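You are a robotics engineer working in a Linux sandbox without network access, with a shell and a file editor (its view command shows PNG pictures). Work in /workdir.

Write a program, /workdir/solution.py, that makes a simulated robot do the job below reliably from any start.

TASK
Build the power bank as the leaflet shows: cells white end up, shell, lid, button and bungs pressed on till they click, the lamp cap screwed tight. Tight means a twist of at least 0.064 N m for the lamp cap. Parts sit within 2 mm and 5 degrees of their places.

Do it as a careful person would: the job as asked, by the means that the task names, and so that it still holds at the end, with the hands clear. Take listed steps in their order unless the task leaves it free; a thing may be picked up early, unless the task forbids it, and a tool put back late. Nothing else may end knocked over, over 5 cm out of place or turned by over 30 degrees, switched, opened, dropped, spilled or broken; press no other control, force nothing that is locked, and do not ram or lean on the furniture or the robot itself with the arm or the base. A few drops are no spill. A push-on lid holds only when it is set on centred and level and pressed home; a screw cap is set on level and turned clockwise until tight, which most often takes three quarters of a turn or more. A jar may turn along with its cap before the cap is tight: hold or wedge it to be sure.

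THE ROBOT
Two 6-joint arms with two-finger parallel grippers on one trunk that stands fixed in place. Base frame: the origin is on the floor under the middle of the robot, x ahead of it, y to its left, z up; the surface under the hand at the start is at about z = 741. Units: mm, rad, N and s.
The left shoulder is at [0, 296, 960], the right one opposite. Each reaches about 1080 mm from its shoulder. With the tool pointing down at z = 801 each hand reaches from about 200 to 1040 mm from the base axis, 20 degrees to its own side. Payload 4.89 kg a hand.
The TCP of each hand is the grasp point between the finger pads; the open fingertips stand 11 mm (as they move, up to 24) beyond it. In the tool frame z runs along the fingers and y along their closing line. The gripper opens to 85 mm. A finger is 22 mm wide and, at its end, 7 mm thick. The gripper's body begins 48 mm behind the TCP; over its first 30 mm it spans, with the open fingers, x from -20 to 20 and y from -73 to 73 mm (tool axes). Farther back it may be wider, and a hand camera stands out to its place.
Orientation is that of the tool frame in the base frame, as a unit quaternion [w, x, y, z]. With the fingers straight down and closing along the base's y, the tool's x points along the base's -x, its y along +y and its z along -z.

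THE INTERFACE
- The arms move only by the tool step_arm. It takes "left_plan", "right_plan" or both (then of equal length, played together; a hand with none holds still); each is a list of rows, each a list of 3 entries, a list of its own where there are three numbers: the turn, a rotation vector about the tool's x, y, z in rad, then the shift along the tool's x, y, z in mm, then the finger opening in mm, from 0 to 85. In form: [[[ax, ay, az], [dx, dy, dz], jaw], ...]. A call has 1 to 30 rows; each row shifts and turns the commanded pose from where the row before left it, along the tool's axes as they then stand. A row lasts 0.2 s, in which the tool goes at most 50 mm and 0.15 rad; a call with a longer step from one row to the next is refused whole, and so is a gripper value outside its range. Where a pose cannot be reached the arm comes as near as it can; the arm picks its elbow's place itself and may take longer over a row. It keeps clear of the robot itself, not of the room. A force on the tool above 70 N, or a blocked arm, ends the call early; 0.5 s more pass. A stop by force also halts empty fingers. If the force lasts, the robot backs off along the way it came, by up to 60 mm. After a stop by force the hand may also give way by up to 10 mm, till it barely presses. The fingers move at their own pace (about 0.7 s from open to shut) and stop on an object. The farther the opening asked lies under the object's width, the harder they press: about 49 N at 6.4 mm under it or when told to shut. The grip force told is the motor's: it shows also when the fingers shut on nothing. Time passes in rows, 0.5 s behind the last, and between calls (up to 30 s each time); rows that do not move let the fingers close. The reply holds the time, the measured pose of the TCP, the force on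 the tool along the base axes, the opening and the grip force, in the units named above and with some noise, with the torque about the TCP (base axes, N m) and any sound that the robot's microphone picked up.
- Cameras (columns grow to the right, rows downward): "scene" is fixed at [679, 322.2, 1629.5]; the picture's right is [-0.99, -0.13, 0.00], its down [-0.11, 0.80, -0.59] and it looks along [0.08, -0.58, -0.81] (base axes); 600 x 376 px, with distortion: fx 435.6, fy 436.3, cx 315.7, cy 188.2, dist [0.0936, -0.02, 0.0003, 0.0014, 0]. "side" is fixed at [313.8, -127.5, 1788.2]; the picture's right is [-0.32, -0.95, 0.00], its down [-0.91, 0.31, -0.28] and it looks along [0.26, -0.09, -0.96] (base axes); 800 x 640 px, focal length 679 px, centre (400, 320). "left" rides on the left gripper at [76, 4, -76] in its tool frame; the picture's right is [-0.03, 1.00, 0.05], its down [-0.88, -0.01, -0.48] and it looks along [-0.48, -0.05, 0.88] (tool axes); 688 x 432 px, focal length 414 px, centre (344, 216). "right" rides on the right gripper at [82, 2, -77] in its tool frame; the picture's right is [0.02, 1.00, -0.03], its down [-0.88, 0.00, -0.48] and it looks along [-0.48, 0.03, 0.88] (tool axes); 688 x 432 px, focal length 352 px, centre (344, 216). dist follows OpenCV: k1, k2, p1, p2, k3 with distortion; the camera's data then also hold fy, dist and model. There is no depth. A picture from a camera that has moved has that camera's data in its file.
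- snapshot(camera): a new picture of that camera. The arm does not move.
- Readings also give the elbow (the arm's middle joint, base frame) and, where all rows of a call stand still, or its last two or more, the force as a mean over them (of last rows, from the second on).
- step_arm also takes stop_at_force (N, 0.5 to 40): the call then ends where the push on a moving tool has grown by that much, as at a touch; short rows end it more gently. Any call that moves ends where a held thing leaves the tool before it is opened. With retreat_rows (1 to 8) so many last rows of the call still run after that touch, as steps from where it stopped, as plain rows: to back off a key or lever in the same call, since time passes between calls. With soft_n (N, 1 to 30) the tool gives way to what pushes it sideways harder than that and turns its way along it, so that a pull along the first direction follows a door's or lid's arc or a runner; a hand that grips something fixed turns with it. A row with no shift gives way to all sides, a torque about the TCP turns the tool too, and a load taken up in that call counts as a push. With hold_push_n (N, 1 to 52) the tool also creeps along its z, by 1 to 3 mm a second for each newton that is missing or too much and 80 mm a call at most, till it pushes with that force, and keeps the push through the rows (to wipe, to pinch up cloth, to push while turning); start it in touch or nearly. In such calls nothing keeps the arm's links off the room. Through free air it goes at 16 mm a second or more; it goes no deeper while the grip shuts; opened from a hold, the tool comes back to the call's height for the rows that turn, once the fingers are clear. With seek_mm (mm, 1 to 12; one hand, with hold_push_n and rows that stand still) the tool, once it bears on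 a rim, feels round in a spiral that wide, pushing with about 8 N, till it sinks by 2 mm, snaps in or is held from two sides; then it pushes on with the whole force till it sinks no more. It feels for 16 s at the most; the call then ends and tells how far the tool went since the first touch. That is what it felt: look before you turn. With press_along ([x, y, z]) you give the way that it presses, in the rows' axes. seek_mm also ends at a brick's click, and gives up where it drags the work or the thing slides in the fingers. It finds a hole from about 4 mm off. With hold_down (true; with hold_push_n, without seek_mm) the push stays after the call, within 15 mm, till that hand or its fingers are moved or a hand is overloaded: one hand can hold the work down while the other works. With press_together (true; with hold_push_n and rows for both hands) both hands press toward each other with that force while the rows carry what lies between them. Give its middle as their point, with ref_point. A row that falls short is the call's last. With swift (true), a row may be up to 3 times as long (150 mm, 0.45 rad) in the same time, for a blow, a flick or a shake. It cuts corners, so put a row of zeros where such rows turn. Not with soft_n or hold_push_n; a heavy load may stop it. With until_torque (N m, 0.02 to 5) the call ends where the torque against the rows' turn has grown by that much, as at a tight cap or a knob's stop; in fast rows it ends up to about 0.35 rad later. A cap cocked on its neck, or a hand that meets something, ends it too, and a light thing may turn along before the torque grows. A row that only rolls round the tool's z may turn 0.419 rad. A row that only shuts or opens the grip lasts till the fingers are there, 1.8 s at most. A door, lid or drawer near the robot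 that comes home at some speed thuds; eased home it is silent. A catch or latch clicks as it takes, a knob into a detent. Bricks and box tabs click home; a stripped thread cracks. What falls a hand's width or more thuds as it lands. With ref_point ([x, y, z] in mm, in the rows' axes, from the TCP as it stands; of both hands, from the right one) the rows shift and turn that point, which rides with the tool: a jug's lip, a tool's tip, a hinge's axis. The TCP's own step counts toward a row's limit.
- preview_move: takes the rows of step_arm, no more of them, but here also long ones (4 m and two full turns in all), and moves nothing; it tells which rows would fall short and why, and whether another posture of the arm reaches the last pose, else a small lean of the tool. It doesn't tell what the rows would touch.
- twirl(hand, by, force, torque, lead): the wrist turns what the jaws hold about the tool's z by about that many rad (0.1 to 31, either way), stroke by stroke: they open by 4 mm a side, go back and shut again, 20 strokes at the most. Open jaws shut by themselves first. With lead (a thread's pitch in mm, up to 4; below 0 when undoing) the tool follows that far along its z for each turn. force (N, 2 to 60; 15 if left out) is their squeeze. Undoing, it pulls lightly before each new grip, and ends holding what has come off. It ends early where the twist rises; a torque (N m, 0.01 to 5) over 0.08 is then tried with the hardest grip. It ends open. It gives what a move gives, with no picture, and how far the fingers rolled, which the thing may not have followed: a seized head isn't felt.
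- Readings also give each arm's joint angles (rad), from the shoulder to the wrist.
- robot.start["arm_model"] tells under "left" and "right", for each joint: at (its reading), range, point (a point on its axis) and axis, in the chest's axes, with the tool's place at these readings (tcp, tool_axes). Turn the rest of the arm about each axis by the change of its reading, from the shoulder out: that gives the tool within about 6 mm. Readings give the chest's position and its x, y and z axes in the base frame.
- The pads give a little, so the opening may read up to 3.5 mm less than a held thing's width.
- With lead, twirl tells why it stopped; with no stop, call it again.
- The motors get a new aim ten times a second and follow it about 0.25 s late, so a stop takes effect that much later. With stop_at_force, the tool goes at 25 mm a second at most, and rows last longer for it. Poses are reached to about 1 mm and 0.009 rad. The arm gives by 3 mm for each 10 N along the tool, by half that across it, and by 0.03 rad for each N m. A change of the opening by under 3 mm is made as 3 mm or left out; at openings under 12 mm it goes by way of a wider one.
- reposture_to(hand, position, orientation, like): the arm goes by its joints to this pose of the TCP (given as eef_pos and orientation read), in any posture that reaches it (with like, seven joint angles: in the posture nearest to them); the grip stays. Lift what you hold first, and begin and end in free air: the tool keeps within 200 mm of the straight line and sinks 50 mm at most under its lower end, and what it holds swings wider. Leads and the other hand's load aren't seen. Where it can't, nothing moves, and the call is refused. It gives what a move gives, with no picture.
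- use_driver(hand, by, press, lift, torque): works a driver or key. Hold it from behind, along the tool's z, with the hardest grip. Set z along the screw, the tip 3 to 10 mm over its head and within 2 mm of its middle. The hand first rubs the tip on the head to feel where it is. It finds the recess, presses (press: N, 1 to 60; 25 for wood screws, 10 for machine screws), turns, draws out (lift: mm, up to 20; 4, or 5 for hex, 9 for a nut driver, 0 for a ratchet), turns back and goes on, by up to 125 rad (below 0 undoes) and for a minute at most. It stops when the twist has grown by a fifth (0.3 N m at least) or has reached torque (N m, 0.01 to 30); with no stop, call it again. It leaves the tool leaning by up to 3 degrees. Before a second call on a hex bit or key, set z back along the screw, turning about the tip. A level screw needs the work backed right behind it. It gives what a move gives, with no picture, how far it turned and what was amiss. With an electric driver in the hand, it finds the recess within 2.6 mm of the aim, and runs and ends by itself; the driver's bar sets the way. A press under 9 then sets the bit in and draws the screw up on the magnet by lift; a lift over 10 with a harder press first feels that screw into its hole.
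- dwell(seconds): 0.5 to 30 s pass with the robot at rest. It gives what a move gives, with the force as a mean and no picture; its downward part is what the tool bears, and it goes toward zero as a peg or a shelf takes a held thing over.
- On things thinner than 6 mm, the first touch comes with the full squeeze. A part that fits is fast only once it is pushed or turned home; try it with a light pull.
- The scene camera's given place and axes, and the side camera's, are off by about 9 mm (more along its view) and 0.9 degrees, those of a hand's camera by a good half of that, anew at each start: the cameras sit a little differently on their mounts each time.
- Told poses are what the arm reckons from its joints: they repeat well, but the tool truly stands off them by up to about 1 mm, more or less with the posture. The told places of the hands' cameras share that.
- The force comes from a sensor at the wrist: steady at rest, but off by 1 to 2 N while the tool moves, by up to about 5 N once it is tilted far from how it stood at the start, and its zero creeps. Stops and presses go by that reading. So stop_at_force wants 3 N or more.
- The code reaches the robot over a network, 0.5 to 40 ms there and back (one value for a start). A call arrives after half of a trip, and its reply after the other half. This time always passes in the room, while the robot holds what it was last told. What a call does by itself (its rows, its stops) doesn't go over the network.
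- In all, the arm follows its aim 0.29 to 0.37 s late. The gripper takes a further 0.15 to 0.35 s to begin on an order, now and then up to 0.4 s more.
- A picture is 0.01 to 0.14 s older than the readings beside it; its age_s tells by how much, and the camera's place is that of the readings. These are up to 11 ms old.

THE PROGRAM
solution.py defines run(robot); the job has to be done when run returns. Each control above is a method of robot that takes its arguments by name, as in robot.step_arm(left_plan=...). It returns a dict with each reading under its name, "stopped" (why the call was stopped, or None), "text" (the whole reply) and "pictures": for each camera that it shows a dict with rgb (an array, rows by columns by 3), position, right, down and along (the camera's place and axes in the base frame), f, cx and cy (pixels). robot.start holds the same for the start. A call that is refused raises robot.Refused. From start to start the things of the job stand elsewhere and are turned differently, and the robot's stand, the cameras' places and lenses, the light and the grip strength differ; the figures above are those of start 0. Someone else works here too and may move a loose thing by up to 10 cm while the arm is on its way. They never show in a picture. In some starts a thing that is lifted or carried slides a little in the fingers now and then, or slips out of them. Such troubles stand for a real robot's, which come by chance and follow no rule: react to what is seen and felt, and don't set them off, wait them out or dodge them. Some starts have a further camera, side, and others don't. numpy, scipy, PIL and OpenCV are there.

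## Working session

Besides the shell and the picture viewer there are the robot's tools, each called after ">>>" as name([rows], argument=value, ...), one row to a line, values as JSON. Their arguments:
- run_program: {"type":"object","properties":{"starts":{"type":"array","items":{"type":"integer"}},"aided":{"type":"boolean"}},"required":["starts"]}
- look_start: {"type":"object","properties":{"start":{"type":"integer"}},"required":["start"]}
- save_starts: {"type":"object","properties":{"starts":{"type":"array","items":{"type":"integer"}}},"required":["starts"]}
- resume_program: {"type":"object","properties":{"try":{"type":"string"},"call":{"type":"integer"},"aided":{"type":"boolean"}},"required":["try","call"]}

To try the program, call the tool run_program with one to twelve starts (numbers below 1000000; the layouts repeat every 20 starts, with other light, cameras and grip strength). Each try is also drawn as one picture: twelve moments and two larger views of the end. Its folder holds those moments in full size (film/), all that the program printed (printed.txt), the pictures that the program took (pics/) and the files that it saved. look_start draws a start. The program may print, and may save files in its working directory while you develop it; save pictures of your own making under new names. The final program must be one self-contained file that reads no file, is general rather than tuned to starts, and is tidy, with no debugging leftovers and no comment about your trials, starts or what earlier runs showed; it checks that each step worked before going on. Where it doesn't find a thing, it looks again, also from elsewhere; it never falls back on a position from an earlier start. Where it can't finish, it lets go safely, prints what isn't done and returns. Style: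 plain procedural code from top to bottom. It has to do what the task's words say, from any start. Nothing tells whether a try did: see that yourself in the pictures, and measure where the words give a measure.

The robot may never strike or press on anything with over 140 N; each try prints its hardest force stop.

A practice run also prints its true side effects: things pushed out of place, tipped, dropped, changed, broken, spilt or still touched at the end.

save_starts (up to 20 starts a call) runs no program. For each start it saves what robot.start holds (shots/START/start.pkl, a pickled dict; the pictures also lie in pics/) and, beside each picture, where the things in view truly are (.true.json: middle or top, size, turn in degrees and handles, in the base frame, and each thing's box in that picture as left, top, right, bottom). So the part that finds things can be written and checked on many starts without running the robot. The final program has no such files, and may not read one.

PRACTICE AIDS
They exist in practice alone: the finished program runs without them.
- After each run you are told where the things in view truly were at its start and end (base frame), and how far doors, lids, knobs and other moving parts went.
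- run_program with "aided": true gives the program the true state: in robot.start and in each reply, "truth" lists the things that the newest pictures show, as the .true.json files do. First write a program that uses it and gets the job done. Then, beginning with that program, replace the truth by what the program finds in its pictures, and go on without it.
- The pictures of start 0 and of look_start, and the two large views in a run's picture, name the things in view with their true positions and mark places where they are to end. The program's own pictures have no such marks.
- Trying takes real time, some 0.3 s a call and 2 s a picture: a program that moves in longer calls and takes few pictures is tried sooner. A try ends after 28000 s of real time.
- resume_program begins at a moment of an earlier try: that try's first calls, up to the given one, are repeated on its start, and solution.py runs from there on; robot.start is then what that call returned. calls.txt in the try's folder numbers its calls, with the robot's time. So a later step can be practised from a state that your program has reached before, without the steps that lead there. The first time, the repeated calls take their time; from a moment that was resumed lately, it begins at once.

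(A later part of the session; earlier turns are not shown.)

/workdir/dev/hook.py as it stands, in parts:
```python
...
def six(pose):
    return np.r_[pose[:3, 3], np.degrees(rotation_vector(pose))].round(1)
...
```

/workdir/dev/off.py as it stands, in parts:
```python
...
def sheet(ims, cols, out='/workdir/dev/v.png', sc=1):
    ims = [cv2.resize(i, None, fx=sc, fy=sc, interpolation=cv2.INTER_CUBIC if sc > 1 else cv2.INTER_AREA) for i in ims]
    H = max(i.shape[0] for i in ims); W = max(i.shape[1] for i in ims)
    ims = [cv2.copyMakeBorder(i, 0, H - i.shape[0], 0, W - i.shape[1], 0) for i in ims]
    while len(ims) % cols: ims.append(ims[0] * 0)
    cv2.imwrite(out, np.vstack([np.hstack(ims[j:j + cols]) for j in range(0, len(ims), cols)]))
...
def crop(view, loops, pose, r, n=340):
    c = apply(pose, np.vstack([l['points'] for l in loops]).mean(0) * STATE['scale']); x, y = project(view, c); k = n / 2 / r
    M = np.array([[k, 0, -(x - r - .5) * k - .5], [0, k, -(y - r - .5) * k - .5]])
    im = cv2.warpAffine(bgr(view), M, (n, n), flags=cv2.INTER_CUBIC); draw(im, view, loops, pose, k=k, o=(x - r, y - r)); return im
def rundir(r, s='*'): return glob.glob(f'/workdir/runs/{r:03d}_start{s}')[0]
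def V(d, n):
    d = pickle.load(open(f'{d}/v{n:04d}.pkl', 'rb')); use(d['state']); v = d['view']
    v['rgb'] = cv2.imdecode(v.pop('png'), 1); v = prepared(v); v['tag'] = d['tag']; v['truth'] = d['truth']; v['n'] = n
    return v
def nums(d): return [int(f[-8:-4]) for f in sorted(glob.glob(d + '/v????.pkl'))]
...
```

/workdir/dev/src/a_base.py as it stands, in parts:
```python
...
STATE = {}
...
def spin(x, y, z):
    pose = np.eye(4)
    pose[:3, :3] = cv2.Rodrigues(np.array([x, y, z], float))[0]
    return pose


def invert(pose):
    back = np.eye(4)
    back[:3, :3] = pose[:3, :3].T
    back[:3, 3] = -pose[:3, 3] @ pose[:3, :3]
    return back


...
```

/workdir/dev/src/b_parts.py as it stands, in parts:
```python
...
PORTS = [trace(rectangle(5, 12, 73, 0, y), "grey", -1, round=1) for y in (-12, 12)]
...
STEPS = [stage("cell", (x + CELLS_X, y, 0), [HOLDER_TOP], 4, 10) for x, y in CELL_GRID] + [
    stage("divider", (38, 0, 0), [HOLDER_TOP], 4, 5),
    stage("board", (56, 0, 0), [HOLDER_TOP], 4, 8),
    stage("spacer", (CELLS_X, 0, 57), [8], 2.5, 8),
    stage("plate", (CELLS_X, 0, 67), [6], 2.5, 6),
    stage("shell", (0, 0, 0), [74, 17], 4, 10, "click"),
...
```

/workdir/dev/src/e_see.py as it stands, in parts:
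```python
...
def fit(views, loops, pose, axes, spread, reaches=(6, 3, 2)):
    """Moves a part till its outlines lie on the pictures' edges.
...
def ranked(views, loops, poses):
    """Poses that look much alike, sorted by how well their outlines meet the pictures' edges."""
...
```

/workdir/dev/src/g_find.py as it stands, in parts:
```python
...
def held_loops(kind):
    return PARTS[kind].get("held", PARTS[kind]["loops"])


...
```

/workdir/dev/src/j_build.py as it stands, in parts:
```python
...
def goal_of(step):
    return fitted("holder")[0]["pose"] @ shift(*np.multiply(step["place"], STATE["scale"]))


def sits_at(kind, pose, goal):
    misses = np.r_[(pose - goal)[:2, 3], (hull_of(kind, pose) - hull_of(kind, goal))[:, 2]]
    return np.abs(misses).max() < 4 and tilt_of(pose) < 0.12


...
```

```bash
cd /workdir/dev; cat src/j_build.py; cat src/f_setup.py; cat w.py hook.py
```

```text
# ---------------------------------------------------------------- building

def goal_of(step):
    return fitted("holder")[0]["pose"] @ shift(*np.multiply(step["place"], STATE["scale"]))


def sits_at(kind, pose, goal):
    misses = np.r_[(pose - goal)[:2, 3], (hull_of(kind, pose) - hull_of(kind, goal))[:, 2]]
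    return np.abs(misses).max() < 4 and tilt_of(pose) < 0.12


def inspect(hand, kind, goal, least=0.3):
    """The pose in which at least this share of the part's outline is seen at its goal, or None."""
    views = close_looks(hand, backed(STATE[hand]["aim"], 25))
    loops = held_loops(kind)[kind == "cell":]
    if kind in CARDS:
        start = ranked(views, loops, [goal @ spin(0, lean, 0) for lean in np.arange(-0.07, 0.071, 0.005)])[0]
        pose, share, _, _ = fit(views, loops, start, goal, [0.3, 1, 2, 0, 0.03, 0.02])
    else:
        pose, share, _, _ = fit(views, loops, goal, goal, [2, 2, 2, 0, 0, 0.03])
    note("SEEN", kind, share, six(invert(goal) @ pose))
    return pose if share > least and sits_at(kind, pose, goal) else None


def clicks():
    """How many more parts were heard to snap home than to pop off."""
    return len(STATE["sounds"]) - 2 * STATE["sounds"].count("pop")


def push_on(hand, kind, pose):
    """Pushes on a part's top with the fingertips."""
    hold = holds_of(kind, pose)[0]
    jaw = hold["width"] * STATE["scale"] - 8
    _, tool = access(hand, kind, pose, hold, STATE["things"])
    if tool is not None:
        tool[2, 3] = pose[2, 3] + hold["high"] * STATE["scale"] + tip_depth(jaw)
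        travel(hand, backed(tool, 40), jaw)
        settle(hand, backed(tool, 12))
        glide(hand, backed(tool, -5), 1.2, stop_at_force=5)
        press(hand, PUSHES)
        glide(hand, backed(tool, 40), 9)


def reseat_case(hand, wanted):
    """Presses the lid down again if something popped, and fewer clicks than wanted have made up for it."""
    for lid in fitted("lid"):
        if "pop" in STATE["sounds"] and clicks() < wanted:
            push_on(hand, "lid", lid["pose"])


def click_home(hand, kind, goal):
    """Presses the load on and lets go. If it has not clicked by then, the fingertips push on its top."""
    if clicks() < 1 and kind != "shell":        # held fast as it clicks, the shell would jerk the holder up
        press(hand, PUSHES[:-2])
    note("in", height_over(hand, goal))
    let_go(hand)
    for _ in range(2):
        reseat_case(hand, 1)
        if clicks() < 1:
            push_on(hand, kind, goal)
    reseat_case(hand, 1)
    if clicks() < 1:
        pose = inspect(hand, kind, goal)
        if pose is None or (pose - goal)[2, 3] > 1:
            lose(kind, goal, "did not click")
        print(f"the {kind} is seen to be down in its place, though no click was heard")


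def twirl(hand, angle):
    """Turns the cap. Tells whether the wrist felt it go tight."""
    command(hand, "twirl", hand=hand, by=angle, force=25, torque=TWIST, lead=float(PITCH * np.sign(angle)))
    resync(hand)
    note("twirl", STATE["reply"]["fingers rolled"], STATE["reply"]["stopped"], STATE["sounds"])
    return "torque asked" in str(STATE["reply"]["stopped"])


def screw_home(hand, goal):
    """Turns the cap from its place on the neck till it is tight and is seen to be down on the lid."""
    load, STATE[hand]["load"] = STATE[hand]["load"], None
    pose, home = goal, goal @ shift(0, 0, -THREAD * STATE["scale"])
    tight = False
    for _ in range(4):
        tool = shift(0, 0, (pose - goal)[2, 3]) @ goal @ load["hold"]["grip"]
        if length((told(hand) - tool)[:3, 3]) > 3:
            set_jaw(hand, jaw_for(load["hold"]))
            settle(hand, backed(tool, 20))
            glide(hand, tool, 4, stop_at_force=6)
        if tight:
            twirl(hand, -5.0)       # it went tight too soon, so it is turned back to find the thread
        tight = twirl(hand, 30.0)
        glide(hand, backed(STATE[hand]["aim"], 45), 9, jaw_for(load["hold"]))
        reseat_case(hand, 0)
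        pose = inspect(hand, "cap", shift(0, 0, 1) @ home)
        if pose is None:
            lose("cap", goal, "does not sit on its neck")
        if tight and (pose - home)[2, 3] < 1.4:
            return
    raise Stuck("the cap does not get tight")


def choose(kind, goal):
    """The loose part that is best to take, and the way to take it straight to the goal, if there is one."""
    if not loose(kind):
        search(kind)
    if not loose(kind):
        raise Stuck(f"no loose {kind} is to be seen")
    likely = sorted(loose(kind), key=lambda thing: -thing["share"])[:PARTS[kind]["count"] - len(fitted(kind))]
    options = [(plan(thing, [(goal, 0)]), thing) for thing in likely]
    way, thing = min(options, key=lambda option: (not sits_at(kind, option[1]["pose"], goal), option[1]["askew"],
                                                  option[0]["cost"] if option[0] else np.inf))
    return thing, way


def make_way(thing):
    """Moves a loose part that keeps the hands from this one. Tells whether there was such a part."""
    middle = np.array([[*middle_of(thing["kind"], thing["pose"]), 70]])
    near = [other for kind in PARTS if kind not in CARDS for other in loose(kind)
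            if other is not thing and things_gap(middle, [other]) < 0]
    return any(fetch(other) for other in sorted(near, key=lambda other: things_gap(middle, [other])))


def steps_left():
    done = [thing.get("step") for thing in STATE["things"]]
    return [step for step in STEPS if step not in done]


def check_plate(hand):
    """The shell's click can toss the plate off its pins, and then it has to be fitted again."""
    for plate in fitted("plate"):
        if inspect(hand, "plate", plate["pose"], 0.6) is None:
            forget(plate)
            lose("plate", plate["pose"], "seems to have left its pins")


def fit_next():
    """One go at the next step. Tells whether the part is now in place, not just brought nearer."""
    step = steps_left()[0]
    kind, goal = step["kind"], goal_of(step)
    thing, way = choose(kind, goal)
    if sits_at(kind, thing["pose"], goal) and not step["finish"]:
        thing.update(fitted=True, step=step)
        return True
    awkward = way is None or kind not in CARDS and (thing["askew"] or way["cost"] > 7 and not thing["fetched"])
    if awkward and fetch(thing):
        return False
    if way is None and make_way(thing):
        return False
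    if way is None:
        forget(thing)
        lose(kind, thing["pose"], "lies where no hand gets at it")
    hand, goal = way["hand"], STATE[way["hand"]]["reckoning"] @ way["goal"]
    pick_up(thing, way)
    if not lower(hand, goal, step):
        raise Trouble(f"the {kind} does not go in")
    if step["finish"] == "screw":
        screw_home(hand, goal)
    elif step["finish"] == "click":
        click_home(hand, kind, goal)
        inspect(hand, kind, goal)  #DEV
    else:
        let_go(hand)
        if inspect(hand, kind, goal) is None:
            lose(kind, goal, "is not seen in its place")
    STATE["things"].append({"kind": kind, "pose": way["goal"], "fitted": True, "step": step})
    if kind == "shell":
        check_plate(hand)
    return True


def make_room():
    """Moves a part that the growing power bank would hem in. Tells whether there is none left."""
    case = [{"kind": step["kind"], "pose": goal_of(step)} for step in STEPS if step["finish"]]
    for thing in [thing for kind in SMALL + ("spacer", "plate", "lid") for thing in loose(kind)]:
        if things_gap(np.array([[*thing["pose"][:3, 3], 70]]), case) < 0:
            way = plan(thing, [(thing["pose"], 0)], True, among=STATE["things"] + case)
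            if (way is None or way["cost"] > 12) and not thing["fetched"] and fetch(thing):
                return False
    return True


def clear_hand(hand):
    """Puts back what the hand still holds, and draws it up."""
    arm = STATE[hand]
    if arm["load"]:
        glide(hand, raised(arm["aim"], arm["jaw"], load_balls(hand)), 5)
        set_down(hand, arm["load"]["origin"])
    if raised(arm["aim"], arm["jaw"])[2, 3] > arm["aim"][2, 3] + 1:
        glide(hand, raised(arm["aim"], arm["jaw"]), 15)


def persist(action):
    """Has go after go at something, tidying up in between. Tells whether it got done."""
    for hand in OTHER:
        STATE[hand]["shy"] = 0
    for attempt in range(GOES):
        try:
            for hand in OTHER if attempt else []:
                clear_hand(hand)
            mark()
            for kind in list(STATE["astray"]):
                search(kind)
            if action():
                return True
        except SETBACKS as trouble:
            print(trouble)
            note("TROUBLE", repr(trouble), STATE["reply"]["stopped"], STATE["reply"].get("heard"))
    return False


def retire(hand):
    """Leaves the hand empty and out of the way. A load that cannot be put back is set down where it is."""
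    for attempt in range(2):
        try:
            if attempt and STATE[hand]["load"]:
                glide(hand, shift(0, 0, STATE["table"] - told(hand)[2, 3]) @ STATE[hand]["aim"], 3, stop_at_force=4)
                let_go(hand)
            clear_hand(hand)
            return park(hand)
        except (*SETBACKS, Stuck) as trouble:
            print(trouble)


def run(robot):
    STATE.clear()
    STATE.update(robot=robot, reply=robot.start, table=741.0, scale=1.0, things=[], astray={}, stands=[], snags=[],
                 sounds=[], knocks=0, surveys=0)
    for hand in OTHER:
        STATE[hand] = read_arm(robot.start, hand)
        note_parked(hand)
    try:
        for hand in OTHER:
            park(hand)
        find_holder()
        find_parts()
        enlist_left()
        persist(make_room)
        while steps_left():
            if not persist(fit_next):
                raise Stuck(f"the {steps_left()[0]['kind']} could not be fitted")
    except (*SETBACKS, Stuck) as trouble:
        print(trouble)
    for hand in OTHER:
        retire(hand)
    undone = [step["kind"] for step in steps_left()]
    print("not fitted: " + ", ".join(undone) if undone else "the power bank is built")
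# ---------------------------------------------------------------- getting to know the bench

def heading_to(hand, point):
    out = point - STATE[hand]["base"]
    return np.arctan2(out[1], out[0])


def look_at(hand, target, yaw, tilt, distance, aside=0.0, low=False):
    """A picture of the target from that far and as near that side as reach and room allow, or None."""
    arm = STATE[hand]
    options = [(turn, lean) for turn in np.arange(-5, 6) * 0.25 for lean in np.arange(9) * 0.12]
    for turn, lean in sorted(options, key=lambda option: np.hypot(0.4 * option[0], option[1])):
        pose = spin(0, 0, yaw + turn) @ spin(0, tilt - lean, 0) @ DOWN
        pose[:3, 3] = target - apply(pose @ arm["mount"] @ arm["error"], [aside, -0.08 * distance, distance])
        pose = raised(pose, 85.0, np.array([[0, 0, 30, 20.0]]) if low else None)
        if room_gap(hand, pose, 85.0) > 12:
            travel(hand, pose, 85)
            return snap(hand)
    return None


def holder_in(view, z):
    """The holder's pose and scale as they seem on a level, or None."""
    grey = channel(view, "grey")
    deck = np.array([[x, y, HOLDER_TOP] for x in (47, 60) for y in (-12, 0, 12)]
                    + [[x, 0, HOLDER_TOP] for x in (-42, -17, 8)])
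    found = []
    for pose, size, count in grids(spots(view, z, 6, 1), (0.78, 1.25))[:12]:
        for place in (pose, pose @ spin(0, 0, np.pi)):
            place = place @ shift(-CELLS_X * size, 0, 0)
            points = apply(place, deck * size)
            brightness = sample(grey, project(view, points)).mean() / np.median(grey)
            if brightness < 0.6 and shows(view, points).all():
                found.append((brightness - 0.15 * count, place, size))
    return min(found, key=lambda item: item[0])[1:] if found else None


def set_bench(holder):
    """Takes the table's height and the bench's direction from the holder in its jig."""
    STATE["table"] = holder[2, 3] - 2.3 - 10 * STATE["scale"]
    STATE["bench"] = upright([*holder[:2, 3], STATE["table"]], yaw_of(holder) + (np.pi if holder[1, 0] > 0 else 0))
    STATE["leaflet"] = STATE["bench"] @ EASEL, (-320, 0, -150), (320, 330, 0)
    STATE["next leaflet"] = STATE["bench"] @ EASEL, (-1100, 0, -150), (-490, 330, 0)
    STATE["things"] = [{"kind": "holder", "pose": holder, "fitted": True}]


def calibrate(hand):
    """Finds the error of the hand's camera from pictures of the holder from several sides.

    Returns the holder's pose as this arm reckons it and the kit's scale.
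    """
    take_turn(hand)
    arm, pose = STATE[hand], STATE["things"][0]["pose"]
    marks = np.array([[x + CELLS_X, y, 0] for x, y in CELL_GRID])
    middle = apply(pose, marks.mean(0))
    sights = []
    for yaw, tilt, distance, aside in ((1.45, 0.5, 225, 0), (1.2, 0.0, 225, 0), (0, 0.1, 330, -110), (0, 0.1, 230, 70),
                                       (-1.2, 0.0, 225, 0), (-1.45, 0.5, 225, 0)):
        view = look_at(hand, middle, heading_to(hand, middle) + yaw, tilt, distance, aside)
        found = view and holder_in(view, pose[2, 3])
        if found:
            sights.append((view, apply(found[0], marks * found[1])))
    sights = [(view, points) for view, points in sights
              if length(points - np.median([other for _, other in sights], axis=0)).max() < 19]
    if len(sights) < 4:
        raise Trouble(f"the {hand} camera saw the holder too seldom")
    spread = np.array([20, 20, 20, 0.1, 0.1, 5, 5, 5, 0.01, 0.01, 0.01])

    def unpack(x):
        x = x * spread
        return (upright(middle + x[:3], x[3]) @ shift(*-middle) @ pose, STATE["scale"] + x[4],
                arm["error"] @ shift(*x[5:8]) @ spin(*x[8:]))

    def misses(x):
        place, size, error = unpack(x)
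        return np.concatenate([(project(view, apply(place, marks * size), view["told"] @ error)
                                - project(view, points)).ravel() for view, points in sights] + [2 * x])

    scale = STATE["scale"]
    pose, STATE["scale"], arm["error"] = unpack(least_squares(misses, np.zeros(11), loss="soft_l1").x)
    pose, share, size, off = fit([view for view, _ in sights], PARTS["holder"]["loops"], pose, upright(middle, 0),
                                 [5, 5, 5, 0, 0, 0.05, 0.05, 5, 5, 5, 0.02, 0.02, 0.02], (5, 3, 2, 1.5))
    arm["error"], STATE["scale"] = arm["error"] @ off if share > 0.6 else np.eye(4), scale
    if share <= 0.6:
        raise Trouble(f"the {hand} camera's pictures of the holder do not agree")
    return pose, size


def find_holder():
    """Finds the holder, and with it the kit's scale, the bench and the right camera's error."""
    for x, y, yaw in ((740, -170, 0), (660, -280, 0), (760, -20, 0.3), (560, -150, 0), (850, -250, 0), (600, -400, 0)):
        view = look_at("right", np.array([x, y, STATE["table"]]), yaw, 0.2, 470)
        found = view and holder_in(view, STATE["table"] + 12)
        if found:
            set_bench(found[0])
            try:
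                pose, STATE["scale"] = calibrate("right")
                STATE["right"]["reckoning"] = np.eye(4)
                return set_bench(pose)
            except SETBACKS as trouble:
                print(trouble)
    raise Stuck("the cell holder was not found")


def enlist_left():
    """Finds how the left arm's reckoning differs from the right one's. Without that it stays idle."""
    try:
        pose, _ = calibrate("left")
        STATE["left"]["reckoning"] = shift(*(pose - STATE["things"][0]["pose"])[:3, 3])
        note("left", six(invert(STATE["things"][0]["pose"]) @ pose))
    except SETBACKS as trouble:
        print(trouble)


exec(open('/workdir/dev/off.py').read())
def S(r,s,n=None):
    d=rundir(r,s); f=sorted(glob.glob(d+'/s????.pkl'))[-1] if n is None else f'{d}/s{n:04d}.pkl'
    use(pickle.load(open(f,'rb'))); STATE.setdefault('knocks',0); return int(f[-8:-4])
def B(p): return apply(invert(STATE['bench']),p).round()
def parked():
    for h in OTHER:
        STATE[h]['aim']=rolled_pose(h,np.array([370,450 if h=='left' else -170,1230.]),np.array([0,0,-1.]),0); note_parked(h)
def surveys(old=True):
    for s in range(20,40) if old else []:
        vs=views(s,'survey'); use(vs[-1][2]); STATE['scale']=vs[0][2]['scale']; yield s,[v[1] for v in vs]
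    for d in sorted(glob.glob('/workdir/runs/02[68]_*')):
        vs=[]
        for n in nums(d):
            v=V(d,n)
            if 'survey' in v['tag']: vs.append(v)
            if len(vs)==6: break
        yield int(d.split('start')[1]),vs


import pickle as _pickle, time as _time
np.set_printoptions(precision=2, suppress=True, linewidth=160)
_C = {"call": 0, "truth": None}
class _Spy:
    def __init__(self, robot):
        self._robot, self.start, self.Refused = robot, robot.start, robot.Refused
    def __getattr__(self, name):
        def call(**k):
            r = getattr(self._robot, name)(**k)
            _C["call"] += 1
            _C["truth"] = r.get("truth")
            if name == "snapshot":
                _C["raw"] = r["pictures"][k["camera"]]["rgb"]
            else:
                with open("log.txt", "a") as f:
                    h = "left" if "left_plan" in k or k.get("hand") == "left" else "right"
                    extra = [l for l in r["text"].split("\n") if not l.startswith(("time_s", "left_", "right_", "chest")) and "joints allow" not in l]
                    print(_C["call"], name[:5], h[0], {a: b for a, b in k.items() if "plan" not in a} or "", r["time_s"], r[h + "_eef_pos"], "F", r[h + "_force"], "M", r[h + "_moment"], "o", r[h + "_opening"], r[h + "_grasp_force"], " | ".join(extra), file=f)
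            return r
        return call
def _state():
    state = {k: v for k, v in STATE.items() if k not in ("robot", "reply")}
    state["reply"] = {k: v for k, v in STATE["reply"].items() if k not in ("pictures", "arm_model")}
    for h in ("left", "right"):
        if state[h]["load"]:
            state[h] = {**state[h], "load": {k: v for k, v in state[h]["load"].items() if k != "view"}}
    return state
_snap = snap
def snap(hand):
    view = _snap(hand)
    raw = {k: view[k] for k in ("hand", "told", "f", "centre", "jaw")}
    raw["png"] = cv2.imencode(".png", _C["raw"])[1]
    import inspect as _i
    tag = "/".join(f.function for f in _i.stack(0)[1:4])
    _pickle.dump({"view": raw, "state": _state(), "truth": _C["truth"], "tag": tag}, open("v%04d.pkl" % _C["call"], "wb"))
    return view
def mark(name=""):
    _pickle.dump(_state(), open("s%04d.pkl" % _C["call"], "wb"))
def note(*a):
    with open("notes.txt", "a") as f:
        print(_C["call"], *[round(float(x), 2) if isinstance(x, (float, np.floating)) else x for x in a], file=f)
def noted(name, value):
    note(name, value); return value
def six(pose):
    return np.r_[pose[:3, 3], np.degrees(rotation_vector(pose))].round(1)
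def patch_state():
    if "bench" in STATE: STATE.setdefault("next leaflet", (STATE["bench"] @ EASEL, (-1100, 0, -150), (-490, 330, 0)))
    for k, v in dict(knocks=0, snags=[], astray={}, surveys=1).items(): STATE.setdefault(k, v)
    STATE["right"].setdefault("reckoning", np.eye(4))
    if STATE["left"].get("calibrated"): STATE["left"].setdefault("reckoning", np.eye(4))
    for h in OTHER: STATE[h].setdefault("shy", 0); STATE[h].setdefault("trail", [])
    for t in STATE["things"]: t.setdefault("askew", False); t.setdefault("fetched", False)
    for h in OTHER:
        if STATE[h].get("load"): STATE[h]["load"].setdefault("taken", STATE[h]["load"]["grip"])
    _f = [t for t in STATE.get("things", []) if t.get("fitted") and t["kind"] != "holder"]
    if not any("step" in t for t in _f):
        for t, st in zip(sorted(_f, key=lambda t: [s["kind"] for s in STEPS].index(t["kind"])), STEPS): t["step"] = st
def build():
    try:
        for _ in range(globals().get("_STEPS", 99)):
            if not steps_left() or not persist(fit_next): break
    except (Trouble, Stuck) as trouble:
        print(trouble)
    for hand in OTHER:
        retire(hand)
    print("left:", len(steps_left()))
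_run = run
def run(robot):
    spy = _Spy(robot)
    if "_RESUME" in globals():
        _C["call"] = _RESUME[0]
        STATE.update(_pickle.loads(_RESUME[1]), robot=spy)
        if "right_eef_pos" in robot.start:
            STATE["reply"] = robot.start
        patch_state()
        return globals().get("resumed", build)()
    return _run(spy)
```

```bash
cd /workdir/dev; cat g7.py g10.py off.py show.py; d=$(ls -d ../runs/060_start216); tail -60 $d/notes.txt | cut -c1-220; cat $d/printed.txt
```

```text
# plate seen inside the shell
exec(open('/workdir/dev/w.py').read())
out=[]; ims=[]
for d in sorted(glob.glob('/workdir/runs/04[479]_*')+glob.glob('/workdir/runs/053_*')):
    for l in open(d+'/notes.txt'):
        if 'SEEN shell' in l:
            N=nums(d); i=N.index(int(l.split()[0])); vs=[V(d,n) for n in N[i-1:i+1]]
            close_looks=lambda *a: vs; note=lambda *a: out.append([a[2],*a[3][:3]])
            inspect('right','plate',fitted('plate')[0]['pose'])
            if out[-1][0]<.85: print(d,N[i],out[-1]); ims+=[bgr(v) for v in vs]
sheet(ims,2,sc=.7)
exec(open('/workdir/dev/w.py').read())
d=rundir(58,187); v=V(d,337); parked()
look_at=lambda *a,**k: v; take_turn=lambda h: None
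t=loose('cell')[0]
def pick_up(thing,way):
    print(way['hand'],way['cost'],way['hold']['tilt'],six(way['take']),way['take'][:3,2])
    h=way['hand']; hover=backed(way['take'],LOOK_BACK)
    close_looks(h,hover)
    raise SystemExit
def travel(h,goal,jaw=None):
    print('travel',six(goal),roll_of(h,STATE[h]['aim']),roll_of(h,goal)); r=route(h,goal,85); STATE[h]['aim']=goal; print(len(r))
snap=lambda h: None
for shy in (0,):
    STATE["left"]["shy"]=shy; parked()
    try: print(shy,fetch(t))
    except Trouble as e: print(shy,e)
import glob, pickle, sys, os, time
exec(''.join(open(f).read() for f in sorted(glob.glob('/workdir/dev/src/*.py'))))
np.set_printoptions(precision=2, suppress=True, linewidth=160)
def load(path):
    d = pickle.load(open(path, 'rb'))
    STATE.clear(); STATE.update(d['state'])
    return d['view']
def bgr(view): return np.ascontiguousarray(view['rgb'][..., ::-1])
def sheet(ims, cols, out='/workdir/dev/v.png', sc=1):
    ims = [cv2.resize(i, None, fx=sc, fy=sc, interpolation=cv2.INTER_CUBIC if sc > 1 else cv2.INTER_AREA) for i in ims]
    H = max(i.shape[0] for i in ims); W = max(i.shape[1] for i in ims)
    ims = [cv2.copyMakeBorder(i, 0, H - i.shape[0], 0, W - i.shape[1], 0) for i in ims]
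    while len(ims) % cols: ims.append(ims[0] * 0)
    cv2.imwrite(out, np.vstack([np.hstack(ims[j:j + cols]) for j in range(0, len(ims), cols)]))
TRUTH = pickle.load(open('/workdir/dev/truth.pkl', 'rb'))
def folder(s): return glob.glob(f'/workdir/runs/0[01][901]_start{s}')[-1]
def views(s, tag=None):
    out = []
    for f in sorted(glob.glob(folder(s) + '/v*.pkl')):
        d = pickle.load(open(f, 'rb'))
        t = d['state'].get('tag') or 'calib'
        if tag is None or t == tag:
            out.append((t, d['view'], d['state']))
    return out
def use(state): STATE.clear(); STATE.update(state)
def views(s, tag=None):
    out = []; white = {}
    for f in sorted(glob.glob(folder(s) + '/v*.pkl')):
        d = pickle.load(open(f, 'rb'))
        t = d['state'].get('tag') or 'calib'
        h = d['view']['hand']
        if h not in white or tag is None or t == tag or (not isinstance(tag, str) and t in tag):
            use(d['state'])
            if h in white: STATE[h]['white'] = white[h]
            v = prepared(d['view']); white[h] = STATE[h]['white']
            if tag is None or t == tag or (not isinstance(tag, str) and t in tag):
                out.append((t, v, d['state']))
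    return out
def bgr(view): return np.ascontiguousarray(np.clip(view['rgb'][..., ::-1], 0, 255).astype(np.uint8))
NAMES = {'purple cell': 'cell', 'fibre divider': 'divider', 'charging board': 'board', 'cell spacer': 'spacer', 'contact plate': 'plate', 'case shell': 'shell', 'case lid': 'lid', 'lamp cap': 'cap', 'button cap': 'button'}
def tpose(t):
    c = t['centre']; return upright([c[0], c[1], t['foot_top_z'][0]], np.radians(t['yaw']))
def draw(im, view, loops, pose, col=(0, 0, 255), k=1, o=(0, 0)):
    for pts, n, l in outline_samples(view, eye(view), pose, STATE['scale'], loops):
        for p in (project(view, apply(pose, pts * STATE['scale'])) - o + .5) * k - .5:
            cv2.circle(im, (int(p[0] * 8), int(p[1] * 8)), 8, col, -1, cv2.LINE_AA, 3)
def crop(view, loops, pose, r, n=340):
    c = apply(pose, np.vstack([l['points'] for l in loops]).mean(0) * STATE['scale']); x, y = project(view, c); k = n / 2 / r
    M = np.array([[k, 0, -(x - r - .5) * k - .5], [0, k, -(y - r - .5) * k - .5]])
    im = cv2.warpAffine(bgr(view), M, (n, n), flags=cv2.INTER_CUBIC); draw(im, view, loops, pose, k=k, o=(x - r, y - r)); return im
def rundir(r, s='*'): return glob.glob(f'/workdir/runs/{r:03d}_start{s}')[0]
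def V(d, n):
    d = pickle.load(open(f'{d}/v{n:04d}.pkl', 'rb')); use(d['state']); v = d['view']
    v['rgb'] = cv2.imdecode(v.pop('png'), 1); v = prepared(v); v['tag'] = d['tag']; v['truth'] = d['truth']; v['n'] = n
    return v
def nums(d): return [int(f[-8:-4]) for f in sorted(glob.glob(d + '/v????.pkl'))]
def six(pose): return np.r_[pose[:3, 3], np.degrees(rotation_vector(pose))].round(1)
def note(*a): print(" ", *[round(float(x), 2) if isinstance(x, (float, np.floating)) else x for x in a])
def label(im, t): cv2.putText(im, str(t), (4, 14), 0, .5, (0, 255, 255)); return im
def noted(n,v): return v
def mark(*a): pass
def patch_state():
    if "bench" in STATE: STATE.setdefault("next leaflet", (STATE["bench"] @ EASEL, (-1100, 0, -150), (-490, 330, 0)))
    for k, v in dict(knocks=0, snags=[], astray={}, surveys=1).items(): STATE.setdefault(k, v)
    STATE["right"].setdefault("reckoning", np.eye(4))
    if STATE["left"].get("calibrated"): STATE["left"].setdefault("reckoning", np.eye(4))
    for h in OTHER: STATE[h].setdefault("shy", 0); STATE[h].setdefault("trail", [])
    for t in STATE.get("things",[]): t.setdefault("askew", False); t.setdefault("fetched", False)
    for h in OTHER:
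        if STATE[h].get("load"): STATE[h]["load"].setdefault("taken", STATE[h]["load"]["grip"])
    _f = [t for t in STATE.get("things", []) if t.get("fitted") and t["kind"] != "holder"]
    if not any("step" in t for t in _f):
        for t, st in zip(sorted(_f, key=lambda t: [s["kind"] for s in STEPS].index(t["kind"])), STEPS): t["step"] = st
def use(state): STATE.clear(); STATE.update(state); patch_state()
def P(d, n, jaw=85.0, hand='right'):
    import json
    j = json.load(open(f'{d}/pics/{n:03d}_{hand}.json')); rgb = cv2.imread(f'{d}/pics/{n:03d}_{hand}.png')[..., ::-1]
    return prepared({"hand": hand, "rgb": rgb, "told": camera_pose(j), "f": j["f"], "centre": np.array([j["cx"] - .5, j["cy"] - .5]), "jaw": jaw, "n": n})
# show.py run start cols scale n1 n2 ...
exec(open('/workdir/dev/off.py').read())
d=rundir(int(sys.argv[1]),sys.argv[2]); ns=[int(a) for a in sys.argv[5:]]
ims=[label(bgr(V(d,n)),n) for n in ns]; sheet(ims,int(sys.argv[3]),sc=float(sys.argv[4]))
455 examined board 0.35 0.0 [ 420.6 -177.8    7.3] 0.0
455 sighting board 0.6 [47.78  0.59 39.74]
455 sighting board 0.56 [53.65 -9.85 39.08]
455 sighting board 0.53 [50.71  9.98 35.81]
455 sighting board 0.35 [ 54.15 -18.36  35.31]
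467 sighting board 0.83 [ 395.58 -235.2    40.24]
474 ends -0.13 -0.13 shares 0.0 0.0
474 examined board 0.42 0.0 [ 395.6 -235.2   14. ] 0.0
474 sighting board 0.71 [ 395.7  -258.74   40.25]
480 ends -0.13 -0.13 shares 0.0 0.0
480 examined board 0.35 0.0 [ 395.7 -258.7    0.6] 0.0
480 sighting board 0.67 [-391.1   -74.61   41.03]
490 ends -0.11 -0.07 shares 0.0 0.0
490 examined board 0.33 0.0 [-391.1  -74.6   -0.8] 0.0
490 sighting board 0.29 [ 52.61 -20.19  40.96]
490 sighting board 0.18 [51.78 15.28 24.03]
502 sighting board 0.77 [54.57 -0.28 53.48]
510 ends -0.05 0.29 shares 0.24 0.28
510 examined board 0.69 0.27 [41.9  3.1 76.9] 165.96
510 ends 0.05 0.01 shares 0.29 0.39
510 examined board 0.38 0.29 [53.7  0.4 20.6] 1.59
510 sighting board 0.75 [421.27  24.3   40.23]
517 ends -0.12 -0.13 shares 0.0 0.0
517 examined board 0.38 0.0 [421.3  24.3 -10.5] 0.0
517 sighting board 0.71 [ -40.51 -177.94   40.26]
526 ends -0.13 -0.13 shares 0.0 0.0
526 examined board 0.35 0.0 [ -40.5 -177.9   -4.9] 0.0
526 sighting board 0.67 [ 421.11 -119.08   40.22]
532 ends -0.13 -0.13 shares 0.0 0.0
532 examined board 0.33 0.0 [ 421.1 -119.1   18.5] 0.0
532 sighting board 0.5 [46.12 -7.51 17.3 ]
541 ends -0.03 0.41 shares 0.25 0.23
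541 examined board 0.68 0.25 [58.8 -1.5 16.3] 24.19
541 ends 0.4 0.31 shares 0.0 0.0
541 examined board 0.25 0.0 [27.5 29.8 13.7] 85.07
541 sighting board 0.5 [ 53.5 -11.8  36.7]
550 ends -0.03 0.18 shares 0.21 0.17
550 examined board 0.7 0.18 [62.5 -4.5  7. ] 21.48
550 ends -0.0 0.15 shares 0.0 0.14
550 examined board 0.25 0.14 [45.4 27.3 57.2] 118.33
563 sighting board 0.71 [407.56 -97.46  40.23]
569 ends -0.12 -0.13 shares 0.0 0.0
569 examined board 0.35 0.0 [407.6 -97.5  18.5] 0.0
569 sighting board 0.34 [ 54.38 -21.6   32.75]
569 sighting board 0.33 [58.43  8.14 49.31]
569 sighting board 0.71 [-593.69  -71.1    40.24]
574 ends 0.06 -0.12 shares 0.16 0.0
574 examined board 0.35 0.16 [-587.3  -68.6  -15.2] 8.47
574 sighting board 0.67 [-598.46  -54.29   40.26]
586 sighting board 0.75 [ 421.06 -225.37   40.24]
592 ends -0.12 -0.13 shares 0.0 0.0
592 examined board 0.38 0.0 [ 421.1 -225.4    7.3] 0.0
592 sighting board 0.71 [ 420.89 -244.02   40.24]
592 sighting board 0.71 [-395.87  -97.57   40.23]
601 ends -0.12 -0.13 shares 0.0 0.0
601 examined board 0.35 0.0 [-395.9  -97.6   -6.1] 0.0
601 sighting board 0.64 [54.52 -9.72 47.48]
601 sighting board 0.6 [48.47  0.18 41.74]
601 sighting board 0.53 [50.9   9.51 37.02]
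601 sighting board 0.38 [ 54.35 -16.27  35.31]
the board is not seen in its place
no loose board is to be seen
not fitted: board, spacer, plate, shell, lid, button, cap, bung, bung
```

```bash
cd /workdir/dev; python3 show.py 060 216 2 1.2 369 371
```

```text
Traceback (most recent call last):
  File "/workdir/dev/show.py", line 4, in <module>
    ims=[label(bgr(V(d,n)),n) for n in ns]; sheet(ims,int(sys.argv[3]),sc=float(sys.argv[4]))
                   ~^^^^^
  File "<string>", line 53, in V
FileNotFoundError: [Errno 2] No such file or directory: '/workdir/runs/060_start216/v0369.pkl'
```

View /workdir/dev/v.png

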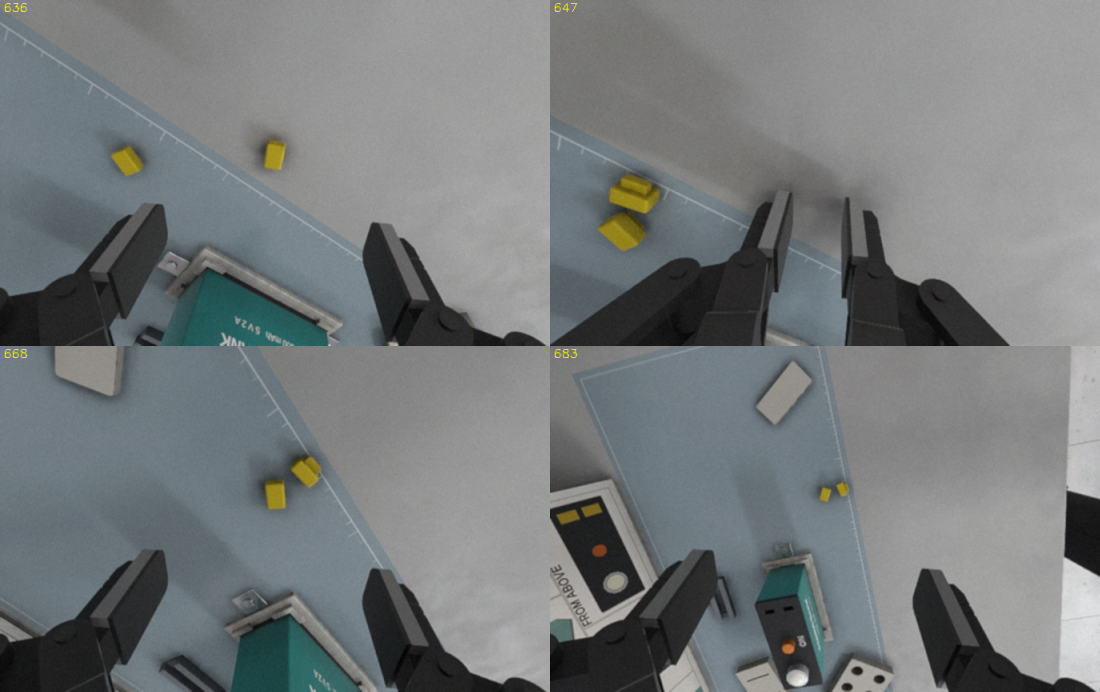

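```bash
cd /workdir/dev; d=../runs/060_start216; ls $d/v03[4-9]*.pkl | xargs -n1 basename | tr '\n' ' '; ls $d/s0*.pkl | xargs -n1 basename | tr '\n' ' '; awk '$1>=335 && $1<=400' $d/notes.txt | cut -c1-200
```

```text
v0341.pkl v0343.pkl v0345.pkl v0347.pkl v0354.pkl v0358.pkl v0371.pkl v0375.pkl v0377.pkl v0379.pkl v0382.pkl v0384.pkl v0386.pkl v0388.pkl v0390.pkl v0392.pkl v0394.pkl v0396.pkl v0399.pkl s0041.pkl s0076.pkl s0104.pkl s0134.pkl s0159.pkl s0191.pkl s0220.pkl s0254.pkl s0283.pkl s0308.pkl s0343.pkl s0371.pkl 337 down 0 0 -1.0 None
343 SEEN divider 0.46 [ 2.5  0.2 -0.4 -0.  -2.9  0.1]
347 board left 0 0 cost 3.93 share 1.0 [0.2 0.  0.1 0.  0.  0.2] z 4.06
354 last look 0.52
355 grip 0.27 [0.1, -0.3, 1.5]
358 in hand 0.63 0.58 [-0.  -0.1  0.1 -3.4] 
367 down 0 0 -0.12 None
371 SEEN board 0.51 [ 0.8 -0.1  7.3 -0.  -7.  -0.1]
371 TROUBLE Trouble('the board is not seen in its place') None None
379 sighting board 0.75 [ -21.07 -173.33   40.2 ]
388 ends -0.13 -0.12 shares 0.0 0.0
388 examined board 0.38 0.0 [ -21.1 -173.3    0.6] 0.0
388 sighting board 0.71 [ -21.01 -189.42   40.2 ]
388 sighting board 0.62 [228.02 -42.    40.26]
396 ends -0.09 -0.05 shares 0.0 0.0
396 examined board 0.31 0.0 [228.  -42.   10.7] 0.0
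396 sighting board 0.5 [50.61  2.65 18.5 ]
```

```bash
cd /workdir/dev; python3 show.py 060 216 2 1.0 358 371 375 377
```

```text
(no output)
```

View /workdir/dev/v.png

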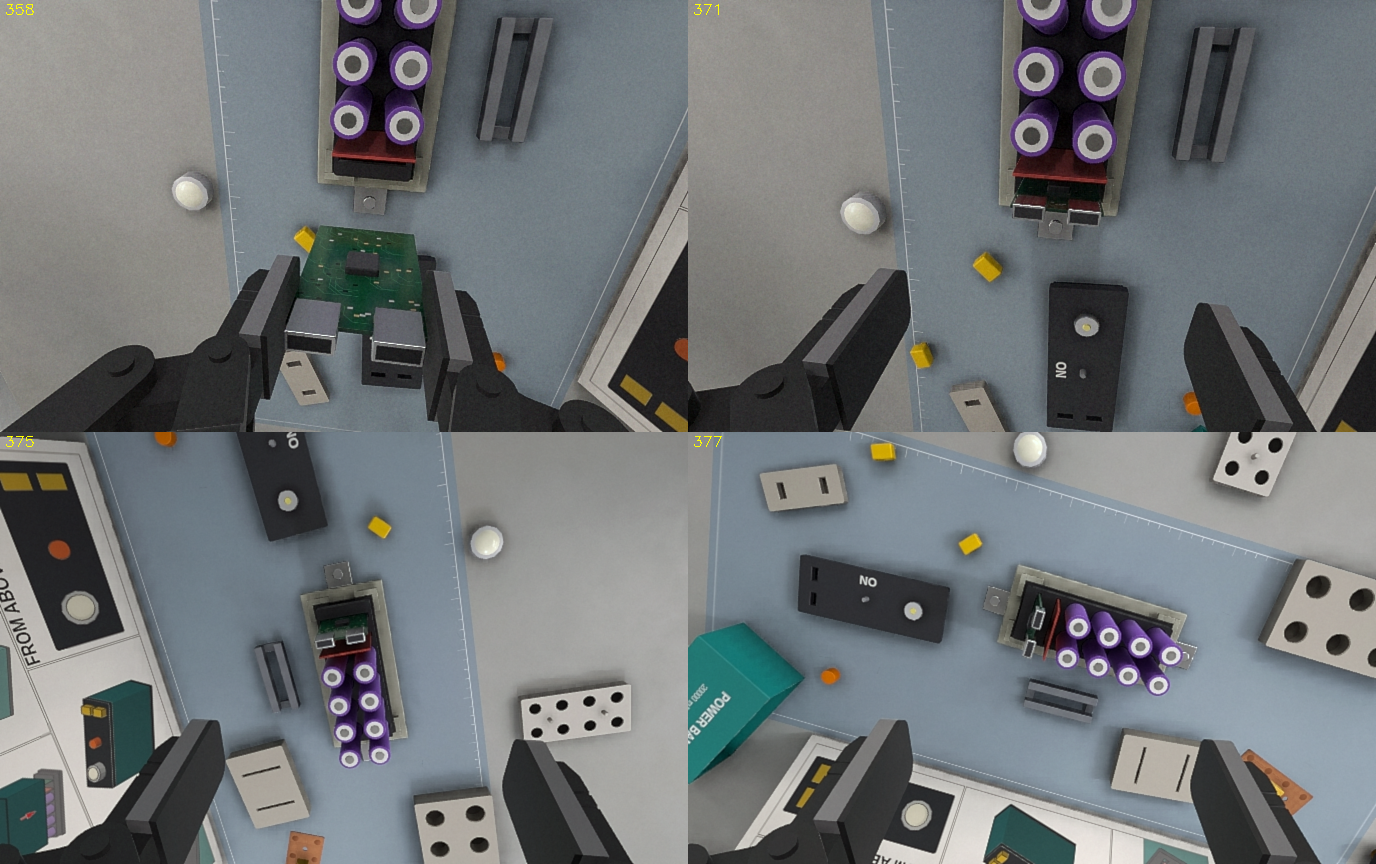

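```bash
cd /workdir/dev; cat > g12.py <<'E'
exec(open('/workdir/dev/w.py').read())
d=rundir(60,216); N=nums(d)
def seen(kind,views,goal):
    loops=held_loops(kind)
    start = ranked(views, loops, [goal @ spin(0, lean, 0) for lean in np.arange(-0.07, 0.071, 0.005)])[0]
    pose, share, _, _ = fit(views, loops, start, goal, [0.3, 1, 2, 0, 0.03, 0.02])
    return pose,share,start
ims=[]
for last,c in ((371,1),(379,3),(510,4),(541,4),(550,4)):
    i=N.index(last); vs=[V(d,n) for n in N[i-c+1:i+1]]
    for kind,k in (('board',9),('divider',8)):
        goal=goal_of(STEPS[k]); 
        if last==371: goal=STATE['left']['reckoning']@goal
        pose,share,start=seen(kind,vs,goal)
        print(last,kind,round(share,2),six(invert(goal)@pose),six(invert(goal)@start))
        if kind=='board' and last in (371,510): ims+=[crop(v,held_loops(kind),pose,70) for v in vs]
        if kind=='board' and last==371: ims+=[crop(vs[0],held_loops(kind),start,70)]
print([t for t in vs[0]['truth'] if 'board' in t['name']], six(goal))
sheet(ims,3)
E
python3 g12.py
```

```text
371 board 0.51 [ 0.8 -0.1  7.3 -0.  -7.  -0.1] [ 0.  0.  0. -0. -4.  0.]
371 divider 0.59 [ 1.3 -0.1  1.2 -0.  -1.9  0.4] [0.  0.  0.  0.  0.3 0. ]
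379 board 0.53 [-1.   0.   0.4 -0.  -3.2 -0. ] [ 0.   0.   0.  -0.  -3.7  0. ]
379 divider 0.68 [-0.9 -0.6  1.4  0.   0.3  0.3] [ 0.   0.   0.  -0.  -1.1 -0. ]
510 board 0.44 [-0.3  0.  -0.2  0.  -3.6  0.2] [ 0.   0.   0.  -0.  -3.4  0. ]
510 divider 0.51 [-0.3 -0.   0.2  0.  -0.2  0.9] [ 0.   0.   0.  -0.  -0.9  0. ]
541 board 0.42 [-0.3  0.2 -0.4  0.  -3.7  0.2] [ 0.   0.   0.  -0.  -3.7  0. ]
541 divider 0.42 [ 0.4  0.3 -0.1  0.  -1.   0.7] [ 0.   0.   0.  -0.  -1.1 -0. ]
550 board 0.42 [-0.4  0.2 -0.3  0.  -3.5  0. ] [ 0.   0.   0.  -0.  -3.4  0. ]
550 divider 0.46 [ 0.7  0.2  0.1  0.  -1.1  0.5] [ 0.   0.   0.  -0.  -0.9  0. ]
[{'name': 'charging board', 'centre': [774.0, -117.0, 784.0], 'size': [8.0, 42.0, 72.0], 'yaw': -81.0, 'tilt': 4, 'foot_top_z': [748.0, 820.0]}] [ 771.1 -101.3  748.5    0.     0.   -81.2]
```

View /workdir/dev/v.png

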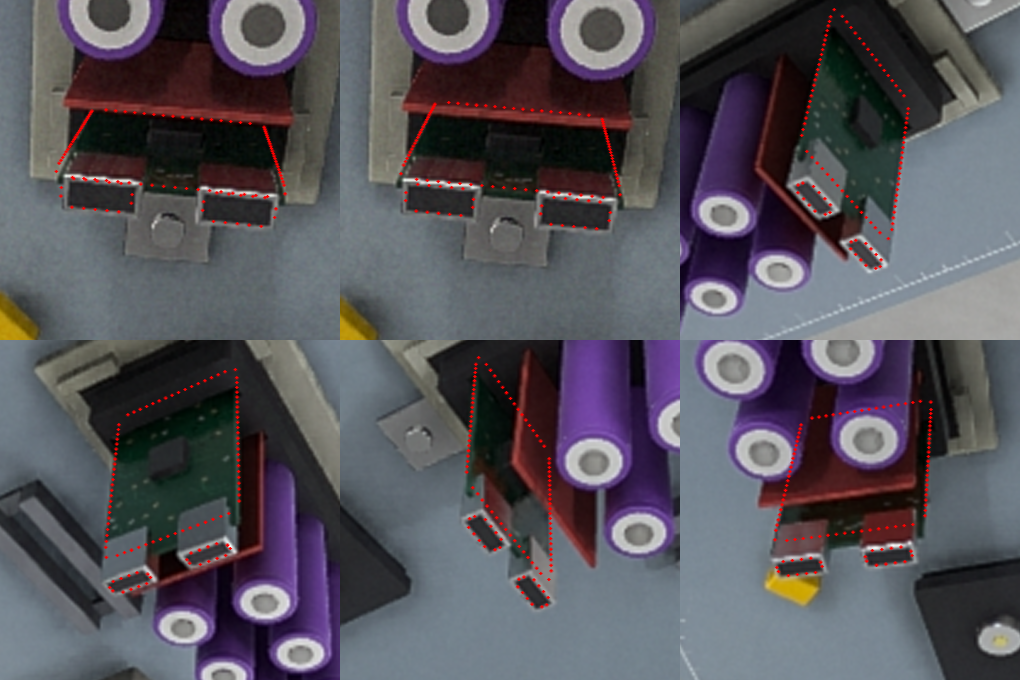

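```bash
cd /workdir/dev; cat > g13.py <<'E'
exec(open('/workdir/dev/w.py').read())
def seen(kind,views,goal,loops):
    start = ranked(views, loops, [goal @ spin(0, lean, 0) for lean in np.arange(-0.07, 0.071, 0.005)])[0]
    pose, share, _, _ = fit(views, loops, start, goal, [0.3, 1, 2, 0, 0.03, 0.02])
    return [share,*six(invert(goal)@pose)[[0,2,4]],sits_at(kind,pose,goal)]
R={k:[] for k in ('held','ports','neg board','neg div','div')}
for d in sorted(glob.glob('/workdir/runs/04[479]_*')+glob.glob('/workdir/runs/058_*')+glob.glob('/workdir/runs/060_*')):
    N=nums(d); L=[l for l in open(d+'/notes.txt') if 'SEEN' in l]
    def vs_of(l):
        i=N.index(int(l.split()[0])); vs=[V(d,n) for n in N[i-1:i+1]]
        return [v for v in vs if 'inspect' in v['tag']]
    for j,l in enumerate(L):
        if 'SEEN board' in l:
            vs=vs_of(l); g=STATE[vs[0]['hand']]['reckoning']@goal_of(STEPS[9])
            R['held'].append(seen('board',vs,g,held_loops('board'))+[len(vs)]); R['ports'].append(seen('board',vs,g,PORTS)+[len(vs)])
        if 'SEEN divider' in l:
            vs=vs_of(l); r=STATE[vs[0]['hand']]['reckoning']
            R['neg board'].append(seen('board',vs,r@goal_of(STEPS[9]),PORTS)+[len(vs)])
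            R['div'].append(seen('divider',vs,r@goal_of(STEPS[8]),held_loops('divider'))+[len(vs)])
            vs=vs_of(L[j-1])
            R['neg div'].append(seen('divider',vs,goal_of(STEPS[8]),held_loops('divider'))+[len(vs)])
for k,v in R.items():
    v=np.array(v,float); print(k,len(v),'\n min',v.min(0),'\n med',np.median(v,0),'\n max',v.max(0), 'single',(v[:,-1]==1).sum())
    if 'neg' in k: print(' accepted shares',np.sort(v[v[:,4]>0,0])[-8:])
    else: print(' low',np.sort(v[:,0])[:8])
E
python3 g13.py
```

```text
held 55 
 min [ 0.33 -0.9  -2.1  -7.    0.    1.  ] 
 med [ 0.55 -0.1  -0.4   0.    1.    2.  ] 
 max [0.62 0.8  7.3  4.3  1.   2.  ] single 2
 low [0.33 0.34 0.38 0.41 0.42 0.42 0.43 0.45]
ports 55 
 min [ 0.54 -0.1  -1.8  -4.3   1.    1.  ] 
 med [ 1.   0.  -0.4  0.   1.   2. ] 
 max [1.  0.1 0.9 4.1 1.  2. ] single 2
 low [0.54 0.59 0.62 0.81 0.82 0.87 0.87 0.88]
neg board 46 
 min [ 0.   0.  -4.5 -4.   0.   2. ] 
 med [ 0.   0.   0.  -1.3  1.   2. ] 
 max [0.34 0.   5.6  4.9  1.   2.  ] single 0
 accepted shares [0.25 0.26 0.27 0.27 0.27 0.29 0.31 0.34]
neg div 46 
 min [ 0.  0.  0. -4.  1.  2.] 
 med [0.   0.   0.   2.15 1.   2.  ] 
 max [0. 0. 0. 4. 1. 2.] single 0
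 accepted shares [0. 0. 0. 0. 0. 0. 0. 0.]
div 46 
 min [ 0.46 -1.2  -2.3  -3.4   1.    2.  ] 
 med [ 0.74 -0.1  -0.45 -0.1   1.    2.  ] 
 max [0.83 2.5  1.   3.   1.   2.  ] single 0
 low [0.46 0.5  0.51 0.55 0.6  0.61 0.63 0.63]
```

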